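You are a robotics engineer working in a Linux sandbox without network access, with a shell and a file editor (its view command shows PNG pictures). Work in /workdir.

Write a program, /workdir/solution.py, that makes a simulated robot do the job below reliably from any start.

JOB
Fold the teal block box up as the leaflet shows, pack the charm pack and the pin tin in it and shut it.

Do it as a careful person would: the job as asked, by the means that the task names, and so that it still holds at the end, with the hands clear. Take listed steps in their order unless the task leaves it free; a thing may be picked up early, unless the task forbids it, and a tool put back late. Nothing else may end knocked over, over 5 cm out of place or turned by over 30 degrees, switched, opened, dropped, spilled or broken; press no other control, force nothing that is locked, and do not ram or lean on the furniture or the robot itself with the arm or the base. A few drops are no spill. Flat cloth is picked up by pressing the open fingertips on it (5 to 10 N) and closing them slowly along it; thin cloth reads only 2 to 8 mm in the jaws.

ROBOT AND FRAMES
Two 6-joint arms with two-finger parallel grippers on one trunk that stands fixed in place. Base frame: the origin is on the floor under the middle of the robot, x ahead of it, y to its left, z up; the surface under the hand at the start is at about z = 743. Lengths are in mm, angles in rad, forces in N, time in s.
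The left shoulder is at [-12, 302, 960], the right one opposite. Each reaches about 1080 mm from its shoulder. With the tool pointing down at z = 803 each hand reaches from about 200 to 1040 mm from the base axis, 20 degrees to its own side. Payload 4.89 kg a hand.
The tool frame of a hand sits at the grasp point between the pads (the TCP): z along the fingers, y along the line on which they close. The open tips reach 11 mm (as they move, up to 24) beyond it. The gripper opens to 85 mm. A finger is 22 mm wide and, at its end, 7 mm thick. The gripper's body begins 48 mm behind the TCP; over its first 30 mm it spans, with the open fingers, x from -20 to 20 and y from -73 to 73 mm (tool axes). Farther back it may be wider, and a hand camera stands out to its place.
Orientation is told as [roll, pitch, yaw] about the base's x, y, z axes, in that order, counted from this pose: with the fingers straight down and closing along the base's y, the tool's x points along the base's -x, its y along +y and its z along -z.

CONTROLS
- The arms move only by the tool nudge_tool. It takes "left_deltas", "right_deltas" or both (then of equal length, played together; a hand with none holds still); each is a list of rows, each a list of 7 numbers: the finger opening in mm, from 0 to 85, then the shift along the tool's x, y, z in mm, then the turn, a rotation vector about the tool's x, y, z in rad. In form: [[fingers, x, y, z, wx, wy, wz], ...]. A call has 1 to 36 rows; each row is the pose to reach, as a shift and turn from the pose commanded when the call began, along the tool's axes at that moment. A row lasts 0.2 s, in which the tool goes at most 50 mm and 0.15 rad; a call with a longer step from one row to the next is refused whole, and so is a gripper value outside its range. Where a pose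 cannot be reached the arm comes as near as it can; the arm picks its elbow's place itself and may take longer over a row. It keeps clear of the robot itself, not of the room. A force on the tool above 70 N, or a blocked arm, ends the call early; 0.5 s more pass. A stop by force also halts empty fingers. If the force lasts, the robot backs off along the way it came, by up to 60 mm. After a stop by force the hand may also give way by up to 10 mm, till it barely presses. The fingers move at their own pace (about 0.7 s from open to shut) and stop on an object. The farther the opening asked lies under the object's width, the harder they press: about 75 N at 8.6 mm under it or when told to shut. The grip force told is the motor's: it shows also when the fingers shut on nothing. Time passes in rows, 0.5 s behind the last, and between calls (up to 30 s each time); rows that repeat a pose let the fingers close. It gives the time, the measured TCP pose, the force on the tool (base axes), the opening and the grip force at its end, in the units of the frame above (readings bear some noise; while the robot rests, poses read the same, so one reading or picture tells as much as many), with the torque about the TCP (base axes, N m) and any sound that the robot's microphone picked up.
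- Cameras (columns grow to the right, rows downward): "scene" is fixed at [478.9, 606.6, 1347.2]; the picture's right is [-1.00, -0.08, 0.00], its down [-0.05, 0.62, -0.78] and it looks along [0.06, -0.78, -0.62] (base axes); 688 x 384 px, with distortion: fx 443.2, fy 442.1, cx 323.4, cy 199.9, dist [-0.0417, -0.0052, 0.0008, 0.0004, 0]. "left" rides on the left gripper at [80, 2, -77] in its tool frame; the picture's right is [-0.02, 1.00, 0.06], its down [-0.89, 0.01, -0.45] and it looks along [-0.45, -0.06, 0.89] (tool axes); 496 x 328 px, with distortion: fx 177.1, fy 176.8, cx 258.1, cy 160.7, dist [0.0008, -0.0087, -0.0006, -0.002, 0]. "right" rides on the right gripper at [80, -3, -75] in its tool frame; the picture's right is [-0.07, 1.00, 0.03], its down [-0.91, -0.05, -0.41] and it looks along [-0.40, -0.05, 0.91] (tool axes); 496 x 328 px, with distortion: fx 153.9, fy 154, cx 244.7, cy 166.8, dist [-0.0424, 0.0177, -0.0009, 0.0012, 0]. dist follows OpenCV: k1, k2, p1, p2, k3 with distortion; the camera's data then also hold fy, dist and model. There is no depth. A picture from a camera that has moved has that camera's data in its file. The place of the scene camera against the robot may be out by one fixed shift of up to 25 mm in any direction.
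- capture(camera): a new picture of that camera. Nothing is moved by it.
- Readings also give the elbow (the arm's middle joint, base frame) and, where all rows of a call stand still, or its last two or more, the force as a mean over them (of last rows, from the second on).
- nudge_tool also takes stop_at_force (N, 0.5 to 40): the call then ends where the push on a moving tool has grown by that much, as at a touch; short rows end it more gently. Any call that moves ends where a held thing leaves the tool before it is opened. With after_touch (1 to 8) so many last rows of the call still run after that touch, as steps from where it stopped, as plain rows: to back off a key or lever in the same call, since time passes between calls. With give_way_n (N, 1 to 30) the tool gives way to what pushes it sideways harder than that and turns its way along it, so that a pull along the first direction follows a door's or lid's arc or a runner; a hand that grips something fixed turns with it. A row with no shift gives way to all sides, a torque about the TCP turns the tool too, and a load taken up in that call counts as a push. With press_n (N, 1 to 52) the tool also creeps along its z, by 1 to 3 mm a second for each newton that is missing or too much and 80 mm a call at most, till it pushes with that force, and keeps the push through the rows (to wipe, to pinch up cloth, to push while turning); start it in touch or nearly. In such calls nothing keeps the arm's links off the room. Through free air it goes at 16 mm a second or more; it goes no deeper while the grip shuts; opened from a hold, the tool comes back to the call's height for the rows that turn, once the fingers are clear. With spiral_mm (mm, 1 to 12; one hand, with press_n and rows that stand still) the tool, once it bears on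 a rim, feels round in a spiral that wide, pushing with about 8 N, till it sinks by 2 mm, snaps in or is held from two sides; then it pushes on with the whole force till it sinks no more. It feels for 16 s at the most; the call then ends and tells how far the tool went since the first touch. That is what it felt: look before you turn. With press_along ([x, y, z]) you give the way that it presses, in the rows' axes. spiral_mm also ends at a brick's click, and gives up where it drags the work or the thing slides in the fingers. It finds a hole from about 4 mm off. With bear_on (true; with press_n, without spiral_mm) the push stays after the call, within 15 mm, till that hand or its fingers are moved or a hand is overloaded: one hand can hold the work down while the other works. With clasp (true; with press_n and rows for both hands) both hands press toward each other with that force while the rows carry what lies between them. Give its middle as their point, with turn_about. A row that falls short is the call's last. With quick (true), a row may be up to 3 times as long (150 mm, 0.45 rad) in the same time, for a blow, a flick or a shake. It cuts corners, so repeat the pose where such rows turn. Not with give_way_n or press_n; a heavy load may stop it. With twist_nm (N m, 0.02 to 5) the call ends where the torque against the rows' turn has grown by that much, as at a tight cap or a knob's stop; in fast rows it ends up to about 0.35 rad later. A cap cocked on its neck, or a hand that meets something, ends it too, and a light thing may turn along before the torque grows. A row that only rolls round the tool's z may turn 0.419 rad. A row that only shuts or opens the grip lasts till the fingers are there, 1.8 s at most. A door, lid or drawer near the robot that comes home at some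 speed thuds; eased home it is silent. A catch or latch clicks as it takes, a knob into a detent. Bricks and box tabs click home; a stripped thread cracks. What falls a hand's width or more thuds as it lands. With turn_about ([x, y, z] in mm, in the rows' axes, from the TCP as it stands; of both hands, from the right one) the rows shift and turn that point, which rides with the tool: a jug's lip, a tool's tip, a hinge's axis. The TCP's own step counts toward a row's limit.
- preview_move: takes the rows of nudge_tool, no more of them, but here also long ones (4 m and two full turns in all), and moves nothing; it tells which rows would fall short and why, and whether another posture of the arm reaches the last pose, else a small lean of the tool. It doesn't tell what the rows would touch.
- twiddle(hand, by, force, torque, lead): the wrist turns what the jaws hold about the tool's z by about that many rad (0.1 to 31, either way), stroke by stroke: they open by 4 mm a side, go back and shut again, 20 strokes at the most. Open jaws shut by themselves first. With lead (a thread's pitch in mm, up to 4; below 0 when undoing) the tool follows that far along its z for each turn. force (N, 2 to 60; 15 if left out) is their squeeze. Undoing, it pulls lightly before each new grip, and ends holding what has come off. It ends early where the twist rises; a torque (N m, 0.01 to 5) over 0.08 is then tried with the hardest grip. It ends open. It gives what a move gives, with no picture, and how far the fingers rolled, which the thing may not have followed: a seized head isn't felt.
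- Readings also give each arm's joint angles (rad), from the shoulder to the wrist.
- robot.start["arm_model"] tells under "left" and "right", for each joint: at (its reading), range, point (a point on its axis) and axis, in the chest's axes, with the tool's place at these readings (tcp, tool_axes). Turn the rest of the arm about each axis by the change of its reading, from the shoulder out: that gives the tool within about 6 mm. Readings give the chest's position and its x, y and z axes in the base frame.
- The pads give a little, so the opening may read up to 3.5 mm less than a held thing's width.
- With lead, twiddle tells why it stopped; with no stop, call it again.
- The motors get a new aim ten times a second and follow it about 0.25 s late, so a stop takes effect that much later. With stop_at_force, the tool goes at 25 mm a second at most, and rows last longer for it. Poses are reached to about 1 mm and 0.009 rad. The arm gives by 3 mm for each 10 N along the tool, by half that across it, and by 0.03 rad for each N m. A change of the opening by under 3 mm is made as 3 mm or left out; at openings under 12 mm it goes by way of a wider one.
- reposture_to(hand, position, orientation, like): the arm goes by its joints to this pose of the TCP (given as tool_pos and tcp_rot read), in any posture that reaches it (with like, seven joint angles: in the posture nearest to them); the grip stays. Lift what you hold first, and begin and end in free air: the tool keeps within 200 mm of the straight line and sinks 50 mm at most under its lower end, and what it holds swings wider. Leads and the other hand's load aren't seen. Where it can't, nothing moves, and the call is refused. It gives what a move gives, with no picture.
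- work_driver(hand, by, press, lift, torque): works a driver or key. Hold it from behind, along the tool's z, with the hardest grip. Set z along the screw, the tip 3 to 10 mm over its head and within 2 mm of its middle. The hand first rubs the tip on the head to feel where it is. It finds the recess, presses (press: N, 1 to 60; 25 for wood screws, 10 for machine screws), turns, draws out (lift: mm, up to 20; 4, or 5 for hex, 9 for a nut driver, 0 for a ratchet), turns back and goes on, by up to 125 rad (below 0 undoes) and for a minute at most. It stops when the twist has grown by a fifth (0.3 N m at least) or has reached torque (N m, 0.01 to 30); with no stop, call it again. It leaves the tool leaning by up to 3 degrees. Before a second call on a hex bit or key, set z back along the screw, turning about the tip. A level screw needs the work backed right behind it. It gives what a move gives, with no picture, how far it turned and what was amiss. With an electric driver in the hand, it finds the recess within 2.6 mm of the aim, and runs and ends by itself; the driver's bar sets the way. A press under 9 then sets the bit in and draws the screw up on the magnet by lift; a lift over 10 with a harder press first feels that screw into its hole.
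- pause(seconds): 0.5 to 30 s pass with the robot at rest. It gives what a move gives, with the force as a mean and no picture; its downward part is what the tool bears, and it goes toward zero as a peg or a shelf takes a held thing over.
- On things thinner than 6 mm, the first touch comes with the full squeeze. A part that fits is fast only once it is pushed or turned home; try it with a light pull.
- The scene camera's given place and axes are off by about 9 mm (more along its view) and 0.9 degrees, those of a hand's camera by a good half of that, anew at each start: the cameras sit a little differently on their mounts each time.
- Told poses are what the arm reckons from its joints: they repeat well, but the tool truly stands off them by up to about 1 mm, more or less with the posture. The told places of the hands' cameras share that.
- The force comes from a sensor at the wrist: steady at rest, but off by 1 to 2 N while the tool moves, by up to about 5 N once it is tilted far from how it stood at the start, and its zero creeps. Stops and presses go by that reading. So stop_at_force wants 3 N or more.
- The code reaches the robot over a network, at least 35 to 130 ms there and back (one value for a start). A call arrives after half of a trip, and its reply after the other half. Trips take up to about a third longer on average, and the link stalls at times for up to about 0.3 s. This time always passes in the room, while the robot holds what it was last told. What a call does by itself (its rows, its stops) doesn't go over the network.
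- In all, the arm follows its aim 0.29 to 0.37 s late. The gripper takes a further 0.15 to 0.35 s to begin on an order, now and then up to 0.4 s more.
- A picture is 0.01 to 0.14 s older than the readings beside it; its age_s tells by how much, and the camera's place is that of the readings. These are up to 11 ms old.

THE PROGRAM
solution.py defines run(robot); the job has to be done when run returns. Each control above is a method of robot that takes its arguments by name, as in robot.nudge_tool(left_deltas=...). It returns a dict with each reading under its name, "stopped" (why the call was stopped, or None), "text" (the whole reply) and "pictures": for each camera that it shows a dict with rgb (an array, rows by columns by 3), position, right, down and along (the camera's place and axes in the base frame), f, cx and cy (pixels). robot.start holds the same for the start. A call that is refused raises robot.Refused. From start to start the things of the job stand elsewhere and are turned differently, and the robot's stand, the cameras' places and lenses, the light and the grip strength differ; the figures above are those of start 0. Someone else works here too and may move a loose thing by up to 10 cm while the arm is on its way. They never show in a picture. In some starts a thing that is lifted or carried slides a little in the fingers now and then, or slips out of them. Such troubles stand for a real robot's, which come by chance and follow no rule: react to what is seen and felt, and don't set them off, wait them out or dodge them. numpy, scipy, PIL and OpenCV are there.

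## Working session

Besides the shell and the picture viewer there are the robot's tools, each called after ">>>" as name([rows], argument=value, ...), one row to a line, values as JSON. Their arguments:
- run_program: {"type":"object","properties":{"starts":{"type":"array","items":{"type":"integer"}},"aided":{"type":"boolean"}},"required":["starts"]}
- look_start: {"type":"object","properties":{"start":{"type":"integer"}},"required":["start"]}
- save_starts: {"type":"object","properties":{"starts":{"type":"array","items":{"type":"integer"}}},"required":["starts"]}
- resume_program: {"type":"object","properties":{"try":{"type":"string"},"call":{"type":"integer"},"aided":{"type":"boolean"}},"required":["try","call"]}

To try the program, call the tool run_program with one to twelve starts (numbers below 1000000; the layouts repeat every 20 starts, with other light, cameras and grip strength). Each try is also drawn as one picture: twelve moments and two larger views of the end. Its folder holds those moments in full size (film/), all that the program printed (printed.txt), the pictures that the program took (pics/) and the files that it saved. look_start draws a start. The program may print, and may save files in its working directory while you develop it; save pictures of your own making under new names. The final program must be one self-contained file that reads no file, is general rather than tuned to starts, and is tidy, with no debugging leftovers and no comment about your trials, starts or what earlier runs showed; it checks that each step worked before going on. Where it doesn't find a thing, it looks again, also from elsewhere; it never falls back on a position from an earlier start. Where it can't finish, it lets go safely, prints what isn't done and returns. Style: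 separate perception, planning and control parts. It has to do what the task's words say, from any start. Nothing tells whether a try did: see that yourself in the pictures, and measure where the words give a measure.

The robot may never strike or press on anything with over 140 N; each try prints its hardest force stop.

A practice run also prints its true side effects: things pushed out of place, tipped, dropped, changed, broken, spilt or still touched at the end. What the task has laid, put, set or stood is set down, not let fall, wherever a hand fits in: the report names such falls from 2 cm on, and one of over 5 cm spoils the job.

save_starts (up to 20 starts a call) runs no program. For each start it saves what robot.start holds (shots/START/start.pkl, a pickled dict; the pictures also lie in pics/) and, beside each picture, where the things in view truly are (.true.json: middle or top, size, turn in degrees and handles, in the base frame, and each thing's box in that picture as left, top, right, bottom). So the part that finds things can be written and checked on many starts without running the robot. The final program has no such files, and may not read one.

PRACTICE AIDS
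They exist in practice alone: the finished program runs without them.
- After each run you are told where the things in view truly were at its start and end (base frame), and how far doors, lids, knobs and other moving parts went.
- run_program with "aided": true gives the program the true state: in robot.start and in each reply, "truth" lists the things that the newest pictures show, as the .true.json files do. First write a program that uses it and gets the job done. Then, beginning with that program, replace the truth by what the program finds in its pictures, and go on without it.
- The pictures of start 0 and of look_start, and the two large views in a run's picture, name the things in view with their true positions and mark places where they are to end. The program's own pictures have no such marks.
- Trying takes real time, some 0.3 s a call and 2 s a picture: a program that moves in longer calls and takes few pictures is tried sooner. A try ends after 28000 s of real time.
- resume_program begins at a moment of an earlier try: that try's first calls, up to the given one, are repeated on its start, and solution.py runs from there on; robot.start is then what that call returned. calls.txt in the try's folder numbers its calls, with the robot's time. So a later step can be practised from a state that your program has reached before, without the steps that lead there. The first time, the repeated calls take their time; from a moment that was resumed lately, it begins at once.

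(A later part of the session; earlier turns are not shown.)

```bash
cd /workdir && cat src/d_plan.py
```

```text
# ---------------------------------------------------------------------------------- planning
# A stroke is the geometry of one operation, as poses in the frame of the box.

HOVER, CARRY = 100.0, 78.0


def aim(yaw, lean_u=0.0, lean_v=0.0):
    """Tool axes pointing down, with the tool's x at yaw and the wrist leaning toward +u and +v."""
    x = vec(cos(yaw), sin(yaw), 0)
    return turn((-lean_v, 0, 0)) @ turn((0, lean_u, 0)) @ np.c_[x, np.cross(x, UP), -UP]


def at_tip(tip, axes, width=0.0):
    return Pose(vec(tip) - axes[:, 2] * tip_length(width), axes, width)


def placed(frame, pose):
    return Pose(frame(pose.origin), frame.axes @ pose.axes, pose.width)


def shifted(pose, by):
    return pose._replace(origin=pose.origin + by)


def blend(start, goal, share):
    return Pose(start.origin + share * (goal.origin - start.origin),
                start.axes @ turn(np.degrees(share * turn_between(start.axes, goal.axes))),
                (1 - share) * start.width + share * goal.width)


def tip_extent(axes, direction):
    """How far the end of the shut fingers reaches from its middle in a direction."""
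    return TIP_HALF_WIDTH * abs(axes[:, 0] @ direction) + TIP_THICKNESS * abs(axes[:, 1] @ direction)


class Stroke:
    """What the planner needs to know of a stroke."""

    cost = 0.0
    pins = ()      # where the other hand may pin the card, best first
    shapes = ()    # crease angles that the box goes through

    def lever(self, pin):
        """How far the line of the stroke's hardest push passes from a pin."""
        return 0.0

    def poses(self):
        """Poses that stand for the whole stroke; the first is the one it begins from."""
        raise NotImplementedError


BOTTOM_PINS = list(product([0], (15, -15, 34, -34, 48, -48))) + list(product((-30, 30), (0, -35, 35)))
LID_PINS = list(product([0], (200, 175, 230, 265))) + list(product((-30, 30), (215, 250)))


class Crease(Stroke):
    """Shut fingers lift a flat panel's edge by friction, then get under it and fold it over."""

    def __init__(self, panel, length, angle, along, flip, lean):
        self.panel, self.length, self.angle = panel, length, angle
        self.outward = PANELS[panel].outward
        self.sideways = np.abs(np.cross(UP, self.outward))
        self.hinge = PANELS[panel].hinge * (1, 1, 0) + self.sideways * along
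        self.axes = aim(90 * self.sideways[1] + flip, *(lean * self.sideways[:2]))
        self.floor = tip_extent(self.axes, UP)
        self.pins = LID_PINS if PANELS[panel].parent == 'lid' else BOTTOM_PINS
        self.shapes = [{panel: 0.6 * angle}, {panel: min(angle, 172)}]

    def at(self, out, up):
        """The fingers' back is so far out from the crease, and their end so far above the board."""
        return at_tip(self.hinge + self.outward * (out + TIP_THICKNESS) + UP * (self.floor + up), self.axes)

    def on_face(self, angle, radius):
        return self.at(radius * cos(angle) + CARD / 2 * sin(angle),
                       radius * sin(angle) + CARD / 2 * (1 - cos(angle)))

    def lever(self, pin):
        return abs((pin - self.hinge) @ self.sideways)

    def lifting(self, height, angle, depth):
        """The very end of the fingers aims so deep into the panel's edge."""
        radius = self.length - depth
        return self.at(radius * cos(angle), radius * sin(angle) + height - 0.7)

    def carrying(self, angle, depth):
        """The thick part of the fingers aims so deep into the panel's edge."""
        return self.at(self.length * cos(angle) + FINGER_THICKNESS - TIP_THICKNESS - depth,
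                       max(3, self.length * sin(angle) - 13))

    def fold(self, first, depth):
        """The edge rides on the fingers' back till the panel's face meets their end."""
        path = [self.carrying(angle, depth) for angle in np.linspace(first, 56, 4)[1:]]
        return path + [self.on_face(angle, self.length - 9) for angle in np.arange(self.angle, 70, -10)[::-1]]

    def ease(self):
        path = [self.on_face(angle, self.length - 13) for angle in np.arange(self.angle, 60, -12)]
        return path + [self.at(self.length - 10, 35)]

    def poses(self):
        return [self.at(self.length + 5, HOVER), self.at(self.length + 10, 0),
                self.on_face(self.angle, self.length - 9)]


class EarPinch(Stroke):
    """One open finger sweeps an ear round; the fingers then pinch it against its side wall."""

    WIDTH, GAP, RADIUS, HEIGHT, LENGTH = 50.0, 12.0, 38.0, 30.0, 60.0
    pins = BOTTOM_PINS

    def __init__(self, panel, box, flip, tilt, first_lean, last_lean):
        _, self.su, self.sv = panel
        self.flip, self.tilt, self.leans = flip, tilt, (first_lean, last_lean)
        self.side_angle, self.first_angle = box['side', self.su], min(box[panel], 0)
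        self.hinge = vec(self.su * SIDE_U, self.sv * EAR_V, CARD / 2)
        self.inward = vec(-self.su * sin(self.side_angle), 0, cos(self.side_angle))
        self.upward = vec(self.su * cos(self.side_angle), 0, sin(self.side_angle))
        self.shapes = [{panel: 125}]

    def at(self, inward, outward, height, lean, width=WIDTH):
        return at_tip(self.hinge + self.inward * inward + vec(0, self.sv * outward, 0) + self.upward * height,
                      aim(90 * self.sv + self.flip, self.su * lean, self.tilt), width)

    def beside(self, height):
        inward = self.LENGTH * sin(self.first_angle) - 25 * cos(self.side_angle + self.leans[0]) - 10
        return self.at(inward - FINGER_THICKNESS - self.WIDTH / 2, self.RADIUS + 5, height, self.leans[0])

    def behind(self, angle):
        """The inner finger stands behind the ear at this angle."""
        inward = self.RADIUS * sin(angle) - CARD / 2 * cos(angle) - np.interp(angle, (80, 100), (FINGER_THICKNESS, 0))
        outward = self.RADIUS * cos(angle) + CARD / 2 * sin(angle) + TIP_HALF_WIDTH
        return self.at(inward - self.WIDTH / 2, outward, self.HEIGHT, np.interp(angle, (15, 115), self.leans))

    def astride(self, height=HEIGHT):
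        return self.at((self.GAP - CARD) / 2, -29, height, self.leans[1])

    def sweep(self):
        return ([self.beside(65), self.beside(self.HEIGHT)]
                + [self.behind(angle) for angle in (15, 45, 70, 90, 115, 140)] + [self.astride()])

    def leave(self):
        """The ear drags its side outward as it springs back; the outer finger then stands the side up again."""
        upright = self.at(WALL * sin(98 - self.side_angle) + self.WIDTH / 2, -29, 42, self.leans[1])
        return [self.astride(65), self.astride(65), self.astride(42), upright, self.astride(42), self.astride(65),
                shifted(self.astride(65), UP * (HOVER - 65))]

    def poses(self):
        return ([shifted(self.beside(65), UP * (HOVER - 65)), self.beside(self.HEIGHT), self.behind(90),
                 self.astride()] + self.leave()[3::3])


class LidSwing(Stroke):
    """The fingers pinch the lid's flap and swing lid and back wall up about the back crease."""

    WIDTH, DEPTH, MOST_LEAN, ANGLE = 58.0, 25.0, 25.0, 98.0
    pins = BOTTOM_PINS
    shapes = [{'back': 90, 'lid': 12}]

    def __init__(self, across, flip, tilt, first_lean):
        self.across, self.flip, self.tilt, self.first_lean = across, flip, tilt, first_lean

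    def at(self, angle, off=0.0):
        lean = max(self.first_lean - angle, -self.MOST_LEAN)
        radius = FLAP_V - BACK_V - 0.7
        crease = vec(self.across, BACK_V + radius * cos(angle), CARD / 2 + radius * sin(angle))
        return at_tip(crease + (self.DEPTH + off) * vec(0, sin(lean), cos(lean)), aim(self.flip, self.tilt, lean))

    def astride(self, off):
        return self.at(0, off)._replace(width=self.WIDTH)

    def swing(self):
        return [self.at(angle) for angle in np.linspace(0, self.ANGLE, 13)]

    def poses(self):
        return [shifted(self.astride(35), UP * 50), self.astride(35)] + self.swing()[::4]


class Pusher(Stroke):
    """Fingers that push along v, at one place across the box. Points are (v, z); the wrist leans toward +v."""

    def __init__(self, across, tilt, flip=0):
        self.across, self.tilt, self.flip = across, tilt, flip

    def edge_at(self, point, lean):
        """Shut fingers go with their smooth, narrow side first; the leading edge of their end is at a point."""
        axes = aim(90 * np.sign(self.LEAN), self.tilt, lean)
        corner = TIP_THICKNESS * abs(sin(self.tilt)) * heading(90 - lean)
        return at_tip(vec(self.across, point + corner) + axes[:, 0] * TIP_HALF_WIDTH, axes)

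    def jaws_at(self, point, lean, width):
        """The fingers stand one behind the other; the middle between their ends is at a point."""
        corner = TIP_HALF_WIDTH * abs(sin(self.tilt)) * heading(90 - lean)
        return at_tip(vec(self.across, point + corner), aim(self.flip, self.tilt, lean), width)


class RollOver(Pusher):
    """The front wall goes up, and its top and the inner wall roll over the front ears."""

    LEAN, MIDDLE = -25.0, FRONT_V + 3.5
    pins = BOTTOM_PINS
    shapes = [{'front': 75, 'top': 50, 'inner': 50}]

    def __init__(self, across, tilt, flip):
        super().__init__(across, tilt, flip)
        self.opener = Crease('inner', INNER_V - INNER_EDGE + CARD * (abs(across) > 20), 0, across, flip, tilt)

    def lever(self, pin):
        return self.opener.lever(pin)

    def opening(self):
        return [self.opener.lifting(0, angle, 5) for angle in (58, 72, 72)] + [self.opener.at(self.opener.length + 11, 45)]

    def get_under(self):
        return [self.edge_at((INNER_EDGE - 10, z), -12) for z in (45, 7)]

    def raising(self):
        """The fingers push the wall by its top, since the two creases there are softer than the one at its foot."""
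        points = (-180, 11), (-153, 12), (-140, 22), (-126, 39), (-110, 55), (-95, 68), (-83, 72), (-77, 68)
        return [self.edge_at(point, self.LEAN) for point in points]

    def flattening(self):
        return [self.edge_at((-74, 62), self.LEAN), self.edge_at((-72, 55), -10)] + [self.edge_at((-71, 48), 0)] * 2

    def letting_go(self):
        return [self.edge_at(point, -12) for point in ((-82, 73), (-165, 73))] + [self.jaws_at((-180, 63), -12, 40)]

    def rolling(self):
        """The inner finger sweeps over the wall and takes the inner wall down; the outer one backs the wall up."""
        return [self.jaws_at((v, z), lean, width) for v, z, lean, width in
                ((-120, 63, -25, 40), (-71.5, 55, -25, 40), (-70, 45, -15, 40), (-71.5, 24, 0, 36), (-76, 14, 0, 27),
                 (self.MIDDLE, 13, 0, 13))]

    def over_top(self, z, width=0.0):
        return self.jaws_at((self.MIDDLE + 1, z), 0, width)

    def poses(self):
        return (self.opener.poses()[:2] + self.get_under() + self.raising()[::3] + self.letting_go()[1:]
                + self.rolling()[::2] + [self.over_top(HOVER)])


def heading(angle):
    return vec(cos(angle), sin(angle))


def lid_point(back, lid, distance):
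    """The point (v, z) of the lid's middle plane at this distance from its crease."""
    return vec(BACK_V, CARD / 2) + WALL * heading(back) + distance * heading(back + lid)


class LidPush(Pusher):
    """From behind: brings the lid over, and then backs up the box while the lid is shut."""

    LEAN, AJAR = 25.0, 69.0
    ARC = ((8, 0), (15, 0), (25, 2), (35, 5), (45, 10), (60, 18), (75, 27), (88, 40), (90, 50))

    def on_lid(self, back, lid):
        """The lid's front corner rides on the fingers' side, till its face meets their end."""
        if back + lid < 90 - self.LEAN:
            below = min(28, 2.5 * back)
            return self.edge_at(lid_point(back, lid, LID + CARD / 2) - below * heading(90 - self.LEAN), self.LEAN)
        reach = np.interp(back + lid, (65, 102, 159), (135, 104, 110))
        return self.edge_at(lid_point(back, lid, reach) + CARD / 2 * heading(back + lid - 90), self.LEAN)

    def behind_flap(self, z):
        return self.edge_at((FLAP_V + 22 + min(z, 45) * 0.5, z), self.LEAN)

    def behind_wall(self, off, z=45.0):
        return self.edge_at((BACK_V + CARD / 2 + off, z), 10)

    def poses(self):
        return [self.behind_flap(HOVER + 40), self.behind_flap(14), self.on_lid(60, 18), self.on_lid(90, 50),
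                self.on_lid(90, self.AJAR), self.behind_wall(35), self.behind_wall(0)]


class FlapTuck(Pusher):
    """From the front: keeps the box from sliding; then one finger holds the lid while the other bends the flap in."""

    LEAN, WIDTH = -22.0, 42.0
    ROLL = ((70, 80), (71, 95), (71, 110), (75, 106), (80, 97))

    def at(self, point):
        return self.jaws_at(point, self.LEAN, self.WIDTH)

    def before_wall(self, off, z=40.0):
        return self.jaws_at((FRONT_V - CARD / 2 - 8 - off, z), -33, 0.0)

    def astride(self, lid, flap, up=0.0):
        """The fingers' ends touch the lid and the flap, which stand at these angles."""
        panels = np.c_[-heading(90 + lid), heading(90 + lid + flap)]
        faces = CARD / 2 * np.c_[heading(lid), heading(lid + flap)]
        distances = np.linalg.solve(panels * (1, -1), self.WIDTH * heading(-self.LEAN) - faces @ (1, -1))
        return self.at(lid_point(90, lid, LID) + (panels * distances + faces).mean(1) + (0, up))

    def on_top(self, z):
        return self.at((-57, z) - self.WIDTH / 2 * heading(-self.LEAN))

    def poses(self):
        return [self.before_wall(12, HOVER), self.before_wall(1), self.before_wall(1), self.at((-150, 125)),
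                self.astride(69, 62), self.astride(*self.ROLL[-1]), self.on_top(RIM)]


def costing(stroke, cost):
    stroke.cost = cost
    return stroke


def crease_strokes(panel, length, angle, places):
    return [costing(Crease(panel, length, angle, along, flip, lean), 0.2 * rank + abs(lean) / 4)
            for (rank, along), flip, lean in product(enumerate(places), (0, 180), (0, -12, 12))]


def roll_strokes():
    return [costing(RollOver(along, lean, flip), abs(along) / 12 + abs(lean) / 4)
            for along, flip, lean in product((0, -12, 12, -45, 45), (0, 180), (0, -8, 8, -15, 15))]


def ear_strokes(panel, box):
    wall = 90 - box['side', panel[1]]
    return [costing(EarPinch(panel, box, flip, tilt, *leans), rank + abs(tilt) / 7)
            for flip, tilt, (rank, leans) in product((0, 180), (0, -12, 12),
                                                     enumerate([(wall, wall), (-12, wall), (-22, -5)]))]


def swing_strokes():
    return [costing(LidSwing(across, flip, tilt, lean), abs(across) / 25 + abs(tilt) / 20 + (40 - lean) / 10)
            for across, flip, tilt, lean in product((0, -35, 35), (0, 180), (0, -15, 15, -28, 28), (40, 28))]


def gap(balls, others):
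    """The least distance between two sets of balls."""
    if not len(others):
        return np.inf
    return (cdist(balls[:, :3], others[:, :3]) - balls[:, 3:] - others[:, 3]).min()


def card_balls(*boxes):
    return at_height(np.vstack([box.raised_points() for box in boxes]), CARD / 2)


Plan = namedtuple('Plan', 'cost hand stroke pin')
Fetch = namedtuple('Fetch', 'cost hand yaw lean')


class Planner:
    """Chooses hands and poses that can be reached, and ways between them that are clear."""

    ARM_GAP, CARD_GAP, LEVER = 11.0, 4.0, 35.0

    def __init__(self, arms, board):
        self.arms, self.board = arms, board
        self.items = {}

    def clutter(self, without=None):
        return np.vstack([np.empty((0, 4))] + [item.balls() for item in self.items.values() if item.kind != without])

    def room_gap(self, balls):
        """The distance to the bench, to the leaflet that leans back beyond the board, and to the wall at its right."""
        across, along, z = self.board.local(balls[:, :3]).T
        leaflet = (BOARD_HALF[0] + 35 - across) * cos(25) + z * sin(25)
        return (np.array([z + 8, leaflet, BOARD_HALF[1] + 245 + along]) - balls[:, 3]).min()

    def fits(self, hand, pose):
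        return self.arms[hand].reaches(pose) and self.room_gap(self.arms[hand].balls(pose)) > 0

    def follows(self, hand, path, margin=1.0):
        """Whether an arm gets from pose to pose without running into a joint's stop."""
        arm = self.arms[hand]
        return (all(arm.reaches(pose, margin) for pose in path)
                and np.abs(np.diff([arm.roll(pose) for pose in path])).max() < np.pi)

    def effort(self, hand, pose, start):
        """A cost for a stretched elbow and for the way from start."""
        arm = self.arms[hand]
        elbow = arm.solve(pose.origin, pose.axes[:, 2])[0][2]
        return (4 * max(0, 0.9 - elbow) + 0.15 * abs(arm.roll(pose) - arm.roll(start))
                + np.linalg.norm(pose.origin - start.origin) / 800)

    def nearer(self, hand, pose):
        """The pose, drawn toward the middle of the arm's range as far as is needed."""
        offset = (pose.origin - self.arms[hand].base) * (1, 1, 0)
        way = 550 * unit(offset) - offset
        options = (shifted(pose, way * share) for share in np.linspace(0, 1, 21))
        return next((option for option in options if self.fits(hand, option)), None)

    def above(self, hand, origin, roll=0.0):
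        """A pose at or near a point, with shut fingers that point down."""
        return self.nearer(hand, Pose(origin, self.arms[hand].rolled(origin, -UP, roll), 0.0))

    def park(self, hand):
        return self.above(hand, self.board((-130, 310 * np.sign(self.arms[hand].base[1]), 260)))

    def lookouts(self, point, roll):
        """Poses to either side of a point, from which the hands' cameras see it."""
        return {hand: self.above(hand, point + self.board.axes @ (-20, 165 * np.sign(arm.base[1]), 180), roll)
                for hand, arm in self.arms.items()}

    def pin_poses(self, hand, frame, spots, start):
        """Ways for a hand to pin the card, as (cost, pose in the frame, balls)."""
        options = []
        for (rank, spot), toward, lean, twist in product(enumerate(spots), range(0, 360, 45), (18, 28, 38),
                                                         (0, -60, 60)):
            axes = aim(toward + twist, lean * cos(toward), lean * sin(toward))
            pin = at_tip(vec(spot, CARD + tip_extent(axes, UP)), axes)
            pose = placed(frame, pin)
            if self.arms[hand].reaches(pose):
                options.append((0.1 * rank + (lean / 25) ** 2 + self.effort(hand, pose, start), pin, pose))
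        return options

    def choose(self, box, strokes, poses, pinning):
        """The best hand and stroke, and a pin for the other hand (None where its present one will do)."""
        frame, box = box.frame(), box.changed({'on_lid': strokes[0].pins is LID_PINS})
        card = card_balls(box, *(box.changed(shape) for shape in strokes[0].shapes))
        options = []
        for stroke, hand in product(strokes, HANDS):
            path = [placed(frame, pose) for pose in stroke.poses()]
            if self.follows(hand, path):
                options.append((stroke.cost + max(self.effort(hand, pose, poses[hand]) for pose in path),
                                hand, stroke, path))
        best, pins = Plan(np.inf, None, None, None), {}
        for cost, hand, stroke, path in sorted(options, key=lambda option: option[0]):
            if cost >= best.cost:
                break
            other = OTHER[hand]
            swept = np.vstack([self.arms[hand].balls(pose) for pose in path])
            cost += max(0, -self.room_gap(swept), -gap(swept, self.clutter())) / 4
            spot = frame.local(tip_of(poses[other]))
            if other == pinning and cdist([spot[:2]], stroke.pins).min() < 15:
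                balls = self.arms[other].balls(poses[other])
                if gap(balls, swept) > self.ARM_GAP / 2 and gap(balls, card) > self.CARD_GAP / 2:
                    best = min(best, Plan(cost + (stroke.lever(spot) / self.LEVER) ** 2, hand, stroke, None),
                               key=lambda plan: plan.cost)
            if other not in pins:
                pins[other] = self.pin_poses(other, frame, stroke.pins, poses[other])
            for pin_cost, pin, pose in sorted(((pin_cost + (stroke.lever(tip_of(pin)) / self.LEVER) ** 2, pin, pose)
                                               for pin_cost, pin, pose in pins[other]), key=lambda option: option[0]):
                if cost + pin_cost >= best.cost:
                    break
                above = shifted(pose, UP * HOVER)
                if (gap(np.vstack([hand_balls(pose), hand_balls(above)]), card) > self.CARD_GAP
                        and gap(self.arms[other].balls(pose), swept) > self.ARM_GAP
                        and gap(self.arms[other].balls(above), self.arms[hand].balls(path[0])) > self.ARM_GAP
                        and self.fits(other, pose) and self.fits(other, above)):
                    best = Plan(cost + pin_cost, hand, stroke, pin)
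        if best.hand is None:
            raise StepFailed('no hand can reach it')
        return best

    def choose_pushers(self, box):
        """The hand that works from behind the box, its LidPush, and the other hand's FlapTuck."""
        frame, options = box.frame(), []

        def possible(hand, strokes):
            for stroke in strokes:
                path = [placed(frame, pose) for pose in stroke.poses()]
                if self.follows(hand, path, margin=1.5):
                    cost = abs(stroke.across) / 25 + (stroke.tilt / 20) ** 2
                    yield cost + max(self.effort(hand, pose, pose) for pose in path), stroke, path

        tilts = (0, -15, 15, -28, 28, -40, 40)
        for hand, across in product(HANDS, (0, -20, 20, -40, 40)):
            backs = possible(hand, [LidPush(across, tilt) for tilt in tilts])
            fronts = possible(OTHER[hand], [FlapTuck(across, tilt, flip) for tilt, flip in product(tilts, (0, 180))])
            options += [(back[0] + front[0], hand, back, front) for back, front in product(backs, fronts)]
        for _, hand, (_, back, back_path), (_, front, front_path) in sorted(options, key=lambda option: option[0]):
            pairs = [(self.arms[hand].balls(a), self.arms[OTHER[hand]].balls(b)) for a, b in zip(back_path, front_path)]
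            if all(min(gap(a, b) - self.ARM_GAP / 2, self.room_gap(a), self.room_gap(b)) > 0 for a, b in pairs):
                return hand, back, front
        raise StepFailed('the hands cannot reach both ends of the box')

    def holding(self, foot, yaw, lean, width):
        """The pose that holds an item by its sides, with the wrist leaning away from the camera."""
        axes = turn(UP * yaw) @ aim(0, -lean)
        return at_tip(foot + UP * (5 + tip_extent(axes, UP)) + 6 * axes[:, 2] * (1, 1, 0), axes, width)

    def free_spots(self, box, kind):
        """Places (u, v) in the box that leave room for the other item, or that it has left."""
        spots = np.array([distance * heading(angle) for distance in (34, 28) for angle in range(0, 360, 90)])
        for item in self.items.values():
            if item.kind != kind and box.holds(item.foot):
                room = np.minimum(np.abs(spots - box.frame().local(item.foot)[:2]).max(1), 68)
                return spots[room > room.max() - 1]
        return spots[:4]

    def place_for(self, box, kind, hand, lean, start):
        """The cost of the best pose to set an item down in the box, and that pose in the box's frame."""
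        obstacles = np.vstack([card_balls(box), self.clutter(kind)])
        options = [(np.inf, None)]
        for spot, yaw in product(self.free_spots(box, kind), range(0, 360, 90 if kind is PACK else 30)):
            place = self.holding(vec(spot, CARD), yaw, lean, kind.size)
            pose = placed(box.frame(), place)
            over = shifted(pose, UP * CARRY)
            if self.arms[hand].reaches(pose) and self.fits(hand, over):
                room = gap(hand_balls(pose._replace(width=kind.size + 12)), obstacles)
                if room > -4:
                    options.append((self.effort(hand, over, start) + max(0, 8 - room) / 2 + abs(spot[0]) / 100, place))
        return min(options, key=lambda option: option[0])

    def choose_fetch(self, box, item, poses):
        """The best hand and hold to take an item and set it down in the box."""
        obstacles = np.vstack([card_balls(box), self.clutter(item.kind)])
        yaws = item.yaw + np.arange(0, 360, 90 if item.kind is PACK else 10)
        best = Fetch(np.inf, None, None, None)
        for lean, hand in product((0, 12, 22, 32, 42), HANDS):
            grasps = [(np.inf, None, None)]
            for yaw in yaws:
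                pose = self.holding(item.foot, yaw, lean, item.kind.size)
                if self.fits(hand, pose) and self.arms[hand].reaches(shifted(pose, UP * CARRY)):
                    room = gap(hand_balls(pose._replace(width=OPEN)), obstacles)
                    grasps.append((lean / 10 + self.effort(hand, pose, poses[hand]) + max(0, 5 - room) / 2, yaw, pose))
            cost, yaw, grasp = min(grasps, key=lambda option: option[0])
            if cost < best.cost:
                cost += self.place_for(box, item.kind, hand, lean, grasp)[0]
                best = min(best, Fetch(cost, hand, yaw, lean), key=lambda fetch: fetch.cost)
        if best.hand is None:
            raise StepFailed('no hand can reach it')
        return best

    def glide(self, hand, start, goal, count=None):
        """Poses from start to goal, one to a row, that keep the last joint within its range."""
        arm = self.arms[hand]
        rolls = arm.roll(start), arm.roll(goal)
        bearings = [arm.solve(pose.origin, pose.axes[:, 2])[0][0] for pose in (start, goal)]
        swing = np.hypot(abs(rolls[1] - rolls[0]) + abs(bearings[1] - bearings[0]),
                         np.linalg.norm(goal.axes[:, 2] - start.axes[:, 2]))
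        count = count or int(max(np.linalg.norm(goal.origin - start.origin) / 40, swing / 0.13)) + 1
        path = []
        for share in np.arange(1, count) / count:
            origin = start.origin + share * (goal.origin - start.origin)
            along = unit(start.axes[:, 2] + share * (goal.axes[:, 2] - start.axes[:, 2]))
            path.append(Pose(origin, arm.rolled(origin, along, rolls[0] + share * (rolls[1] - rolls[0])), goal.width))
        return path + [goal]

    def is_clear(self, starts, tracks, card):
        """Whether tracks of equal length, played together from the starts, keep clear of everything."""
        balls = {hand: self.arms[hand].balls(starts[hand]) for hand in HANDS}
        ends = {**balls, **{hand: self.arms[hand].balls(track[-1]) for hand, track in tracks.items()}}

        def gaps(balls):
            return vec(gap(*balls.values()), [gap(balls[hand], card) for hand in tracks],
                       [self.room_gap(balls[hand]) for hand in tracks])

        wanted = vec(self.ARM_GAP, [3 * self.CARD_GAP] * len(tracks), [0] * len(tracks))
        wanted = np.minimum(wanted, np.minimum(gaps(balls), gaps(ends)) - 2)
        for row in list(zip(*tracks.values()))[:-1]:
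            for hand, pose in zip(tracks, row):
                if not self.arms[hand].reaches(pose, margin=0.5):
                    return False
                balls[hand] = self.arms[hand].balls(pose)
            if np.any(gaps(balls) < wanted):
                return False
        return True

    def route(self, hand, starts, goal, card):
        """A clear track for one hand while the other stands still, or None."""
        arm, start = self.arms[hand], starts[hand]
        if gap(arm.balls(goal), self.arms[OTHER[hand]].balls(starts[OTHER[hand]])) < 0:
            return None
        middle = (start.origin + goal.origin) / 2
        away = unit((middle - starts[OTHER[hand]].origin) * (1, 1, 0) + 1e-6)
        home = unit((self.park(hand).origin - middle) * (1, 1, 0) + 1e-6)
        detours = [[]]
        for distance, height, direction in product((0, 90, 180), (40, 130, 220), (away, home)):
            by = distance * direction + height * UP
            detours += [[shifted(self.glide(hand, start, goal, 2)[0], by)], [shifted(start, by), shifted(goal, by)]]
        for detour in detours:
            stops = [start] + detour + [goal]
            if all(arm.reaches(pose) for pose in detour):
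                track = [pose for a, b in zip(stops, stops[1:]) for pose in self.glide(hand, a, b)]
                if self.is_clear(starts, {hand: track}, card):
                    return track
        return None

    def routes(self, starts, goals, box):
        """Moves, each a track for one hand or both, that bring the hands to their goals."""
        card = card_balls(box)
        count = max(len(self.glide(hand, starts[hand], goal)) for hand, goal in goals.items())
        together = {hand: self.glide(hand, starts[hand], goal, count) for hand, goal in goals.items()}
        if self.is_clear(starts, together, card):
            return [together]
        orders = [list(goals.items())]
        if len(goals) > 1:
            orders.append(orders[0][::-1])
            orders += [[(order[1][0], self.park(order[1][0]))] + order for order in orders]
        for order in orders:
            moves, poses = [], dict(starts)
            for hand, goal in order:
                track = self.route(hand, poses, goal, card)
                if track is None:
                    break
                moves.append({hand: track})
                poses[hand] = goal
            else:
                return moves
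        raise StepFailed('there is no clear way for the arms')
```

```bash
cd /workdir && cat src/e_control.py src/f_job.py
```

```text
# ---------------------------------------------------------------------------------- control

class Rig:
    """Moves the arms, and reads their senses and the cameras."""

    ROWS, ROW_TURN = 36, 0.14
    GIVE = 0.3    # mm for each newton from the side

    def __init__(self, robot):
        self.robot, self.reply = robot, robot.start
        self.arms = {hand: Arm(robot.start, hand) for hand in HANDS}
        self.aims = {hand: self.pose(hand) for hand in HANDS}
        self.mounts = TOLD_MOUNTS
        self.sounds = ''
        self.laden = False

    def pose(self, hand):
        return read_pose(self.reply, hand)

    def force(self, hand):
        return vec(self.reply[hand + '_force'])

    def views(self, pictures=None):
        pictures = pictures or {name: self.robot.capture(camera=name)['pictures'][name] for name in CAMERAS}
        return [View(name, picture, self.mounts.values[CAMERAS.index(name)],
                     np.vstack([self.arms[hand].balls(self.pose(hand), hand != name) for hand in HANDS]))
                for name, picture in pictures.items()]

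    def resync(self, hand):
        """Takes the measured pose for the commanded one, as after a stop or once a hand is free."""
        self.aims[hand] = self.pose(hand)._replace(width=self.aims[hand].width)

    def row(self, hand, pose):
        start = self.aims[hand]
        shift = (pose.origin - start.origin) @ start.axes
        return vec(round(pose.width, 2), shift, turn_between(start.axes, pose.axes)).tolist()

    def nudge(self, tracks, **options):
        rows = {hand + '_deltas': [self.row(hand, pose) for pose in track] for hand, track in tracks.items()}
        try:
            self.reply = self.robot.nudge_tool(**rows, **options)
        except self.robot.Refused as refusal:
            raise StepFailed(f'a move was refused: {refusal}')
        self.sounds += self.reply.get('heard') or ''
        for hand, track in tracks.items():
            self.aims[hand] = track[-1]
            if self.reply['stopped']:
                self.resync(hand)
        return self.reply['stopped']

    def play(self, tracks, **options):
        """Plays tracks of equal length, a pose to a row. Gives why they were stopped, or None.

        Card that ceases to lean on open fingers is reported as a lost load; the tracks then go on.
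        """
        done = false_alarms = 0
        while done < min(map(len, tracks.values())):
            stopped = self.nudge({hand: track[done:done + self.ROWS] for hand, track in tracks.items()}, **options)
            lost = re.search(r'row (\d+).*left the tool', stopped or '')
            if lost and not self.laden and false_alarms < 4:
                done, false_alarms = done + int(lost[1]) - 1, false_alarms + 1
            elif stopped:
                return stopped
            else:
                done += self.ROWS
        return None

    def lines(self, paths, step):
        """Tracks of straight lines through paths of equal length, at most step to a row."""
        tracks = {hand: [self.aims[hand]] for hand in paths}
        for goals in zip(*paths.values()):
            starts = [track[-1] for track in tracks.values()]
            count = 1 + int(max(max(np.linalg.norm(goal.origin - start.origin) / step,
                                    np.linalg.norm(turn_between(start.axes, goal.axes)) / self.ROW_TURN)
                                for start, goal in zip(starts, goals)))
            for track, start, goal in zip(tracks.values(), starts, goals):
                track += [blend(start, goal, (row + 1) / count) for row in range(count)]
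        return {hand: track[1:] for hand, track in tracks.items()}

    def move_hands(self, paths, step=45.0):
        stopped = self.play(self.lines(paths, step))
        if stopped:
            raise StepFailed(stopped)

    def move(self, hand, poses, step=40.0):
        self.move_hands({hand: poses}, step)

    def feel(self, hand, poses, force, step=5.0):
        """Moves slowly till the push on the hand has grown by force. Gives whether it has."""
        return bool(self.play(self.lines({hand: poses}, step), stop_at_force=force))

    def press_down(self, hand, force, shift=0.0, **options):
        down = (-UP @ self.aims[hand].axes).tolist()
        self.play({hand: [shifted(self.aims[hand], shift)] * 4}, press_n=force, press_along=down, **options)
        self.resync(hand)

    def bear_down(self, hand, force):
        """Presses straight down and stays so. Gives the force that the hand has taken up."""
        free = self.force(hand)
        self.press_down(hand, force, bear_on=True)
        self.press_down(hand, force, (self.force(hand) - free) * (self.GIVE, self.GIVE, 0), bear_on=True)
        return (self.force(hand) - free)[2]

    def rise(self, hand, by):
        self.move(hand, [shifted(self.aims[hand], UP * by)] * 2)
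        self.resync(hand)

    def set_width(self, hand, width):
        self.laden = False
        self.play({hand: [self.aims[hand]._replace(width=width)]})
        self.laden = self.is_gripping(hand)

    def grip_lightly(self, hand, size):
        """Shuts the fingers in small steps till they press on a thing of about this size."""
        for width in np.arange(size + 7, size - 18, -3.05):
            self.set_width(hand, width)
            if self.is_gripping(hand, 12):
                break

    def set_down(self, hand, depth):
        """Lowers what a hand holds till it touches, and lets go of it."""
        self.feel(hand, [shifted(self.aims[hand], -UP * depth)], 4, step=3)
        self.set_width(hand, min(OPEN, self.pose(hand).width + 13))

    def is_gripping(self, hand, force=4):
        return self.reply[hand + '_grip_force'] > force and self.reply[hand + '_width'] > 1.5


# ---------------------------------------------------------------------------------- the job

BENCH = vec(600, 0, 750)
TRIES = 3
OPEN_LIDS = ([{'back': back, 'lid': lid, 'flap': 55} for back, lid in product(range(8, 70, 12), range(1, 50, 12))]
             + [{'back': 85, 'lid': lid} for lid in range(55, 90, 8)])
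SPRUNG_WALL = {'front': 45, 'top': 45, 'inner': 55}
FRONT_WALLS = [SPRUNG_WALL] + [{'front': 0, 'top': 0, 'inner': angle} for angle in range(0, 70, 15)]
LIFTS = ((15, -2.0), (19, 0.8), (23, -4.0))    # the push, and the fingers' height where the card overhangs the board


class Job:
    """The steps of the job, with what is known of the box as they go."""

    def __init__(self, robot):
        self.rig = Rig(robot)
        self.box = Box.flat(*BENCH, 0)
        self.planner = Planner(self.rig.arms, Frame(BENCH, np.eye(3)))
        self.doubts = ()    # other shapes that the box may have been left in by the step at hand
        self.pinning = None
        self.packed = []

    def steps(self):
        sides = ((-1, 'left'), (1, 'right'))
        yield 'find the blank', self.survey
        for su, side in sides:
            yield f'fold up the {side} side', partial(self.fold_side, su)
        for (sv, end), (su, side) in product(((1, 'back'), (-1, 'front')), sides):
            yield f'fold in the {side} {end} ear', partial(self.fold_ear, ('ear', su, sv))
        yield 'roll the front wall over and lock it', self.roll_front_wall
        yield 'fold up the back wall', self.fold_back_wall
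        for su, side in sides:
            yield f'fold the {side} wing of the lid', partial(self.fold_wing, su)
        yield 'fold the flap of the lid', partial(self.fold_flap, 100, 55)
        yield 'pack the first of the two items', self.pack_next
        yield 'pack the second item', self.pack_next
        yield 'shut the box', self.shut

    # ------------------------------------------------------------------ looking

    def survey(self):
        """Finds the blank, the board and its height, and how the cameras sit on their mounts."""
        views = self.rig.views()
        box = find_box(views, Box.flat(*BENCH, 0), 550, range(0, 360, 3))
        if box is None:
            self.travel(self.planner.lookouts(BENCH + 120 * UP, 0))
            raise StepFailed('the blank is not seen')
        self.box = fit_box(views, box, dict(x=20, y=20, z=10, yaw=5), TOLD_MOUNTS, WIDE_RADII).box
        self.planner.board = find_board(views, self.box)
        views = []
        for roll in (-1.5, 1.5):
            self.travel(self.planner.lookouts(self.box.frame()((0, 70, 0)), roll))
            views += self.rig.views()
        fit = fit_box(views, self.box, dict(x=10, y=10, z=8, yaw=3), TOLD_MOUNTS, WIDE_RADII)
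        if fit.match < 0.8:
            raise StepFailed('the pictures of the blank do not agree')
        self.box = fit.box
        self.box = fit.box.changed({'z': self.feel_bottom() - CARD})
        self.box, self.rig.mounts, _ = fit_box(views, self.box, dict(x=5, y=5, yaw=2), TOLD_MOUNTS, WIDE_RADII)
        self.planner.board = find_board(views, self.box)
        for kind in (PACK, TIN):
            self.look_for(kind, views, self.planner.board.origin, BOARD_REACH)

    def feel_bottom(self):
        """The height of the card in the middle of the bottom."""
        middle = self.box.frame()((0, 0, CARD + tip_length(0)))
        hand = min(HANDS, key=lambda hand: np.linalg.norm(self.rig.arms[hand].base - middle))
        hover = self.planner.above(hand, middle + UP * HOVER, 0.5)
        self.travel({hand: hover, OTHER[hand]: self.planner.park(OTHER[hand])})
        self.rig.move(hand, [shifted(hover, UP * (12 - HOVER))] * 2, step=25)
        touched = self.rig.feel(hand, [shifted(hover, UP * (-12 - HOVER))], 3, step=1.5)
        height = tip_of(self.rig.aims[hand])[2]
        self.rig.rise(hand, HOVER)
        if not touched:
            raise StepFailed('the blank is not felt')
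        return height

    def observe(self, expected=None):
        """Updates the box from new pictures. It should have the expected angles now, but may have others."""
        views = self.rig.views()
        self.box = self.box.changed(expected or {})
        fit = track_box(views, self.box, self.rig.mounts, self.doubts)
        if fit.match < 0.45:
            raise StepFailed('the box does not look as it should')
        self.box = fit.box
        return views

    def look_for(self, kind, views, middle, reach):
        self.planner.items.pop(kind, None)
        item = find_item(views, kind, middle, reach)
        if item:
            self.planner.items[kind] = item
        return item

    def locate(self, kind):
        """Where an item was last seen, or else where it is found from a few lookouts."""
        board = self.planner.board
        for along in (0, -220, 220):
            if kind not in self.planner.items:
                self.travel(self.planner.lookouts(board((0, along, 60)), 0))
                self.look_for(kind, self.rig.views(), board.origin, BOARD_REACH)
        if kind not in self.planner.items:
            raise StepFailed(f'the {kind.name} is not seen')
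        return self.planner.items[kind]

    # ------------------------------------------------------------------ moving about the box

    def in_room(self, poses):
        return [placed(self.box.frame(), pose) for pose in poses]

    def move(self, hand, poses, step=40.0):
        self.rig.move(hand, self.in_room(poses), step)

    def feel(self, hand, poses, force, step=5.0):
        return self.rig.feel(hand, self.in_room(poses), force, step)

    def tip(self, hand):
        return self.box.frame().local(tip_of(self.rig.pose(hand)))

    def force(self, hand):
        return self.rig.force(hand) @ self.box.frame().axes

    def travel(self, goals):
        for tracks in self.planner.routes(self.rig.aims, goals, self.box):
            self.rig.move_hands({hand: track + track[-1:] for hand, track in tracks.items()})

    def approach(self, goals):
        """Brings the hands to poses in the box's frame. Gives whether the box has stayed in its place."""
        before = self.box.frame()
        self.travel({hand: placed(before, pose) for hand, pose in goals.items()})
        self.observe()
        return all(np.linalg.norm(self.box.frame()(pose.origin) - before(pose.origin)) < 15 for pose in goals.values())

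    def get_ready(self, strokes):
        """Brings one hand over the start of the best stroke and pins the card with the other."""
        for _ in range(TRIES):
            _, hand, stroke, pin = self.planner.choose(self.box, strokes, self.rig.aims, self.pinning)
            if pin is None:
                self.travel({hand: self.in_room(stroke.poses())[0]})
                return hand, stroke
            self.unpin()
            if self.approach({hand: stroke.poses()[0], OTHER[hand]: shifted(pin, UP * HOVER)}):
                self.pin(OTHER[hand], pin)
                return hand, stroke
        raise StepFailed('the box keeps moving')

    def pin(self, hand, pose):
        self.move(hand, [shifted(pose, UP * 3)], step=22)
        self.pinning, self.box['on_lid'] = hand, tip_of(pose)[1] > BACK_V
        if self.rig.bear_down(hand, 44) < 18:
            raise StepFailed('the card is not pinned')

    def unpin(self):
        hand, self.pinning, self.box['on_lid'] = self.pinning, None, False
        if hand:
            self.rig.rise(hand, HOVER + 15)

    def withdraw(self):
        """Sets down what the hands hold, and takes them up off the box."""
        self.pinning, self.box['on_lid'] = None, False
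        for hand in HANDS:
            if self.rig.is_gripping(hand):
                self.rig.set_down(hand, 250)
            self.rig.rise(hand, max(10, HOVER + 10 - self.tip(hand)[2]))
        if self.doubts:
            self.observe()

    # ------------------------------------------------------------------ folding

    def press_on_edge(self, hand, stroke, pose_at, force):
        """Moves the fingers' back against a panel's edge till it pushes back. Gives how deep they then aim."""
        free, depth, push = self.force(hand), -1.5, 0.0
        while push < force - 2 and depth < force * 0.7:
            depth += min(4, (force - push) * 0.35)
            self.move(hand, [pose_at(depth)], step=4)
            push = (self.force(hand) - free) @ stroke.outward
        return depth

    def lift_edge(self, hand, stroke):
        """Drags a flat panel's edge up by friction, so far that it will stay ajar."""
        for force, height in LIFTS:
            self.move(hand, [stroke.at(stroke.length + 6, 4)] * 2, step=25)
            free = self.force(hand)
            if self.feel(hand, [stroke.at(stroke.length + 6, -3.5)], 3, step=1):
                height = self.tip(hand)[2] - stroke.floor
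            else:
                self.move(hand, [stroke.at(stroke.length + 6, height)])
            depth = self.press_on_edge(hand, stroke, partial(stroke.lifting, height, 0), force)
            self.move(hand, [stroke.lifting(height, 28, depth), stroke.lifting(height, 46, depth - 1)])
            if (self.force(hand) - free) @ stroke.outward > 3:
                return
            self.move(hand, [stroke.at(stroke.length + 11, 35), stroke.poses()[0]])
            self.observe()
        raise StepFailed('the edge of the card does not come up')

    def crease(self, strokes, force, expected):
        """Folds a panel over and lets it spring back. Gives the angle at which it rests."""
        hand, stroke = self.get_ready(strokes)
        before = {name: self.box[name] for name in expected}
        self.doubts = [expected] + [{**before, stroke.panel: angle} for angle in range(0, 70, 10)]
        if self.box[stroke.panel] < 18:
            self.lift_edge(hand, stroke)
        first = np.clip(self.box[stroke.panel], 16, 50)
        self.move(hand, [stroke.at(stroke.length + 11, 35)] * 2 + [stroke.carrying(first, -6)] * 2, step=25)
        depth = self.press_on_edge(hand, stroke, partial(stroke.carrying, first), 13)
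        self.move(hand, stroke.fold(first, depth), step=12)
        if force:
            self.rig.press_down(hand, force)
        self.move(hand, stroke.ease() + stroke.poses()[:1] * 2)
        self.rig.resync(hand)
        self.observe(expected)
        return self.box[stroke.panel]

    def fold_side(self, su):
        strokes = crease_strokes(('side', su), SIDE_EDGE - SIDE_U, 168, (0, -22, 22, -42, 42, -65, 65))
        if self.crease(strokes, 40, {('side', su): 85, ('ear', su, 1): -36, ('ear', su, -1): -36}) < 68:
            raise StepFailed('the side does not stand up')

    def fold_wing(self, su):
        if self.crease(crease_strokes(('wing', su), WING_EDGE - WING_U, 185, (255, 215)), 14, {('wing', su): 95}) < 80:
            raise StepFailed('the wing does not stand up')

    def fold_flap(self, angle, rest):
        if self.crease(crease_strokes('flap', FLAP_EDGE - FLAP_V, angle, (0, -35, 35)), 0, {'flap': rest}) < 0.7 * rest:
            raise StepFailed('the flap does not stand up')

    def fold_ear(self, panel):
        hand, stroke = self.get_ready(ear_strokes(panel, self.box))
        self.doubts = [{panel: angle} for angle in range(-40, 91, 10)]
        self.move(hand, stroke.sweep(), step=25)
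        self.rig.set_width(hand, stroke.GAP)
        self.rig.set_width(hand, stroke.WIDTH)
        self.move(hand, stroke.leave() + stroke.leave()[-1:], step=20)
        self.observe({panel: 90})
        if self.box[panel] < 60:
            raise StepFailed('the ear still stands out')

    def roll_front_wall(self):
        hand, stroke = self.get_ready(roll_strokes())
        self.doubts = FRONT_WALLS
        if self.box['front'] < 20:
            self.crease_front_wall(hand, stroke)
        self.move(hand, stroke.letting_go()[-1:], step=25)
        self.rig.sounds = ''
        self.move(hand, stroke.rolling(), step=6)
        self.rig.set_width(hand, 4.0)
        self.rig.set_width(hand, 24.0)
        self.move(hand, [stroke.over_top(HOVER, 24.0)], step=25)
        self.observe(TRAY)
        if self.box['front'] < 80:
            raise StepFailed('the front wall does not stay up')
        for force in (26, 38, 50):
            self.move(hand, [stroke.over_top(HOVER)] * 2 + [stroke.over_top(RIM + 5)], step=20)
            self.rig.press_down(hand, force)
            self.rig.rise(hand, HOVER + 10 - RIM)
            if 'click' in self.rig.sounds:
                return
        raise StepFailed('the tabs do not click home')

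    def crease_front_wall(self, hand, stroke):
        """Stands the wall up and presses its top flat, then lets both spring back."""
        if self.box['top'] + self.box['inner'] < 18:
            self.lift_edge(hand, stroke.opener)
            self.move(hand, stroke.opening(), step=25)
        self.move(hand, stroke.get_under(), step=25)
        self.move(hand, stroke.raising(), step=12)
        self.box = self.box.changed(SPRUNG_WALL)
        self.move(hand, stroke.flattening(), step=6)
        self.move(hand, stroke.letting_go(), step=25)

    def fold_back_wall(self):
        """Swings the back wall up by the lid's flap, and lays the lid down again for its wings."""
        if self.box['flap'] < 20:
            self.fold_flap(56, 28)
        hand, stroke = self.get_ready(swing_strokes())
        self.doubts = [{'back': angle} for angle in range(1, 50, 6)]
        self.move(hand, [stroke.astride(35), stroke.astride(0)], step=20)
        self.rig.set_width(hand, 0.0)
        if not self.rig.is_gripping(hand):
            raise StepFailed('the flap is not between the fingers')
        self.move(hand, stroke.swing(), step=32)
        self.move(hand, stroke.swing()[::-1], step=32)
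        self.rig.set_width(hand, stroke.WIDTH)
        self.move(hand, [stroke.astride(35), shifted(stroke.astride(35), UP * 80)], step=25)
        self.observe({'back': 7, 'flap': 35})

    # ------------------------------------------------------------------ packing

    def pack_next(self):
        """Packs the item that is harder to reach, since it has the lesser choice of places in the box."""
        self.unpin()
        items = [self.locate(kind) for kind in (PACK, TIN) if kind not in self.packed]
        kind = max(items, key=lambda item: self.planner.choose_fetch(self.box, item, self.rig.aims).cost).kind
        hand, lean, grasp = self.reach_for(kind)
        self.pick_up(hand, kind, grasp)
        self.put_in(hand, kind, lean)
        self.packed.append(kind)

    def reach_for(self, kind):
        """Brings an open hand over an item. Gives the hand, its lean and the pose for the grasp."""
        for _ in range(TRIES):
            item = self.locate(kind)
            _, hand, yaw, lean = self.planner.choose_fetch(self.box, item, self.rig.aims)
            grasp = self.planner.holding(item.foot, yaw, lean, kind.size)
            self.travel({hand: shifted(grasp, UP * CARRY)._replace(width=OPEN), OTHER[hand]: self.planner.park(OTHER[hand])})
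            seen = self.look_for(kind, self.rig.views(), item.foot, 140)
            if seen and np.linalg.norm(seen.foot - item.foot) < 12:
                yaw += (seen.yaw - item.yaw + 45) % 90 - 45
                return hand, lean, self.planner.holding(seen.foot, yaw, lean, kind.size)._replace(width=OPEN)
        raise StepFailed(f'the {kind.name} keeps moving')

    def pick_up(self, hand, kind, grasp):
        self.rig.move(hand, [shifted(grasp, UP * 28)] * 2, step=25)
        self.rig.feel(hand, [shifted(grasp, UP * -22)], 4, step=4)
        if self.rig.aims[hand].origin[2] > grasp.origin[2]:
            raise StepFailed(f'the fingers do not get down beside the {kind.name}')
        self.rig.rise(hand, tip_length(kind.size) - tip_length(OPEN) + 4)
        self.rig.grip_lightly(hand, kind.size)
        self.rig.move(hand, [shifted(self.rig.aims[hand], UP * CARRY)], step=20)
        if not self.rig.is_gripping(hand):
            raise StepFailed(f'the {kind.name} is not in the fingers')

    def put_in(self, hand, kind, lean):
        for _ in range(TRIES):
            place = self.planner.place_for(self.box, kind, hand, lean, self.rig.aims[hand])[1]
            if place and self.approach({hand: shifted(place, UP * CARRY)._replace(width=self.rig.aims[hand].width)}):
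                break
        else:
            raise StepFailed('the hand does not get over the box')
        self.move(hand, [shifted(place, UP * 18)._replace(width=self.rig.aims[hand].width)] * 2, step=15)
        self.rig.set_down(hand, 30)
        self.rig.rise(hand, CARRY + 20)
        seen = self.look_for(kind, self.observe(), self.box.frame()(UP * CARD), 160)
        if not (seen and self.box.holds(seen.foot)):
            raise StepFailed(f'the {kind.name} is not seen in the box')

    # ------------------------------------------------------------------ shutting

    def shut(self):
        for _ in range(TRIES):
            rear, push, tuck = self.planner.choose_pushers(self.box)
            fore = OTHER[rear]
            if self.approach({rear: push.poses()[0], fore: tuck.poses()[0]}):
                break
        else:
            raise StepFailed('the box keeps moving')
        self.doubts = OPEN_LIDS
        self.bring_lid_over(rear, push, fore, tuck)
        self.tuck_flap_in(rear, push, fore, tuck)
        self.feel(fore, [tuck.on_top(RIM - 12)], 10, step=4)
        self.move(rear, [push.behind_wall(20), push.behind_wall(30, HOVER + 20)])
        self.rig.rise(fore, HOVER)
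        self.travel(self.planner.lookouts(self.box.frame().origin, 0))
        self.observe({'back': 88, 'lid': 94, 'flap': 88})
        if self.box['back'] + self.box['lid'] < 176:
            raise StepFailed('the lid does not stay down')

    def bring_lid_over(self, rear, push, fore, tuck):
        self.move(fore, [tuck.before_wall(12), tuck.before_wall(1)], step=20)
        self.move(rear, [push.behind_flap(45), push.behind_flap(14)], step=25)
        self.move(rear, [push.on_lid(*angles) for angles in push.ARC], step=18)
        self.move(fore, [tuck.before_wall(42), tuck.poses()[3]])
        self.move(rear, [push.on_lid(90, 60), push.on_lid(90, push.AJAR)], step=8)
        self.observe({'back': 90, 'lid': push.AJAR})
        if self.box['back'] + self.box['lid'] < 150:
            raise StepFailed('the lid has not come over')

    def tuck_flap_in(self, rear, push, fore, tuck):
        self.move(fore, [tuck.astride(push.AJAR, 62, 22)], step=20)
        self.move(fore, [tuck.astride(push.AJAR, 62)], step=6)
        self.move(rear, [push.on_lid(90, 55), push.behind_wall(35, 100), push.behind_wall(35), push.behind_wall(10)])
        self.move(rear, [push.behind_wall(0)], step=5)
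        self.move(fore, [tuck.astride(*angles) for angles in tuck.ROLL], step=3)
        self.move(fore, [tuck.on_top(79)], step=5)


def attempt(job, step):
    """Does a step, anew if need be. Gives why it failed, or None."""
    job.doubts = ()
    for _ in range(TRIES):
        try:
            return step()
        except StepFailed as failure:
            reason = failure
        with suppress(StepFailed):
            job.withdraw()
    return reason


def run(robot):
    job = Job(robot)
    steps = list(job.steps())
    for index, (name, step) in enumerate(steps):
        reason = attempt(job, step)
        if reason:
            print(f'Could not {name}: {reason}.')
            print('Not done: ' + '; '.join(name for name, _ in steps[index:]) + '.')
            return
    print('The box is folded, packed and shut.')
```

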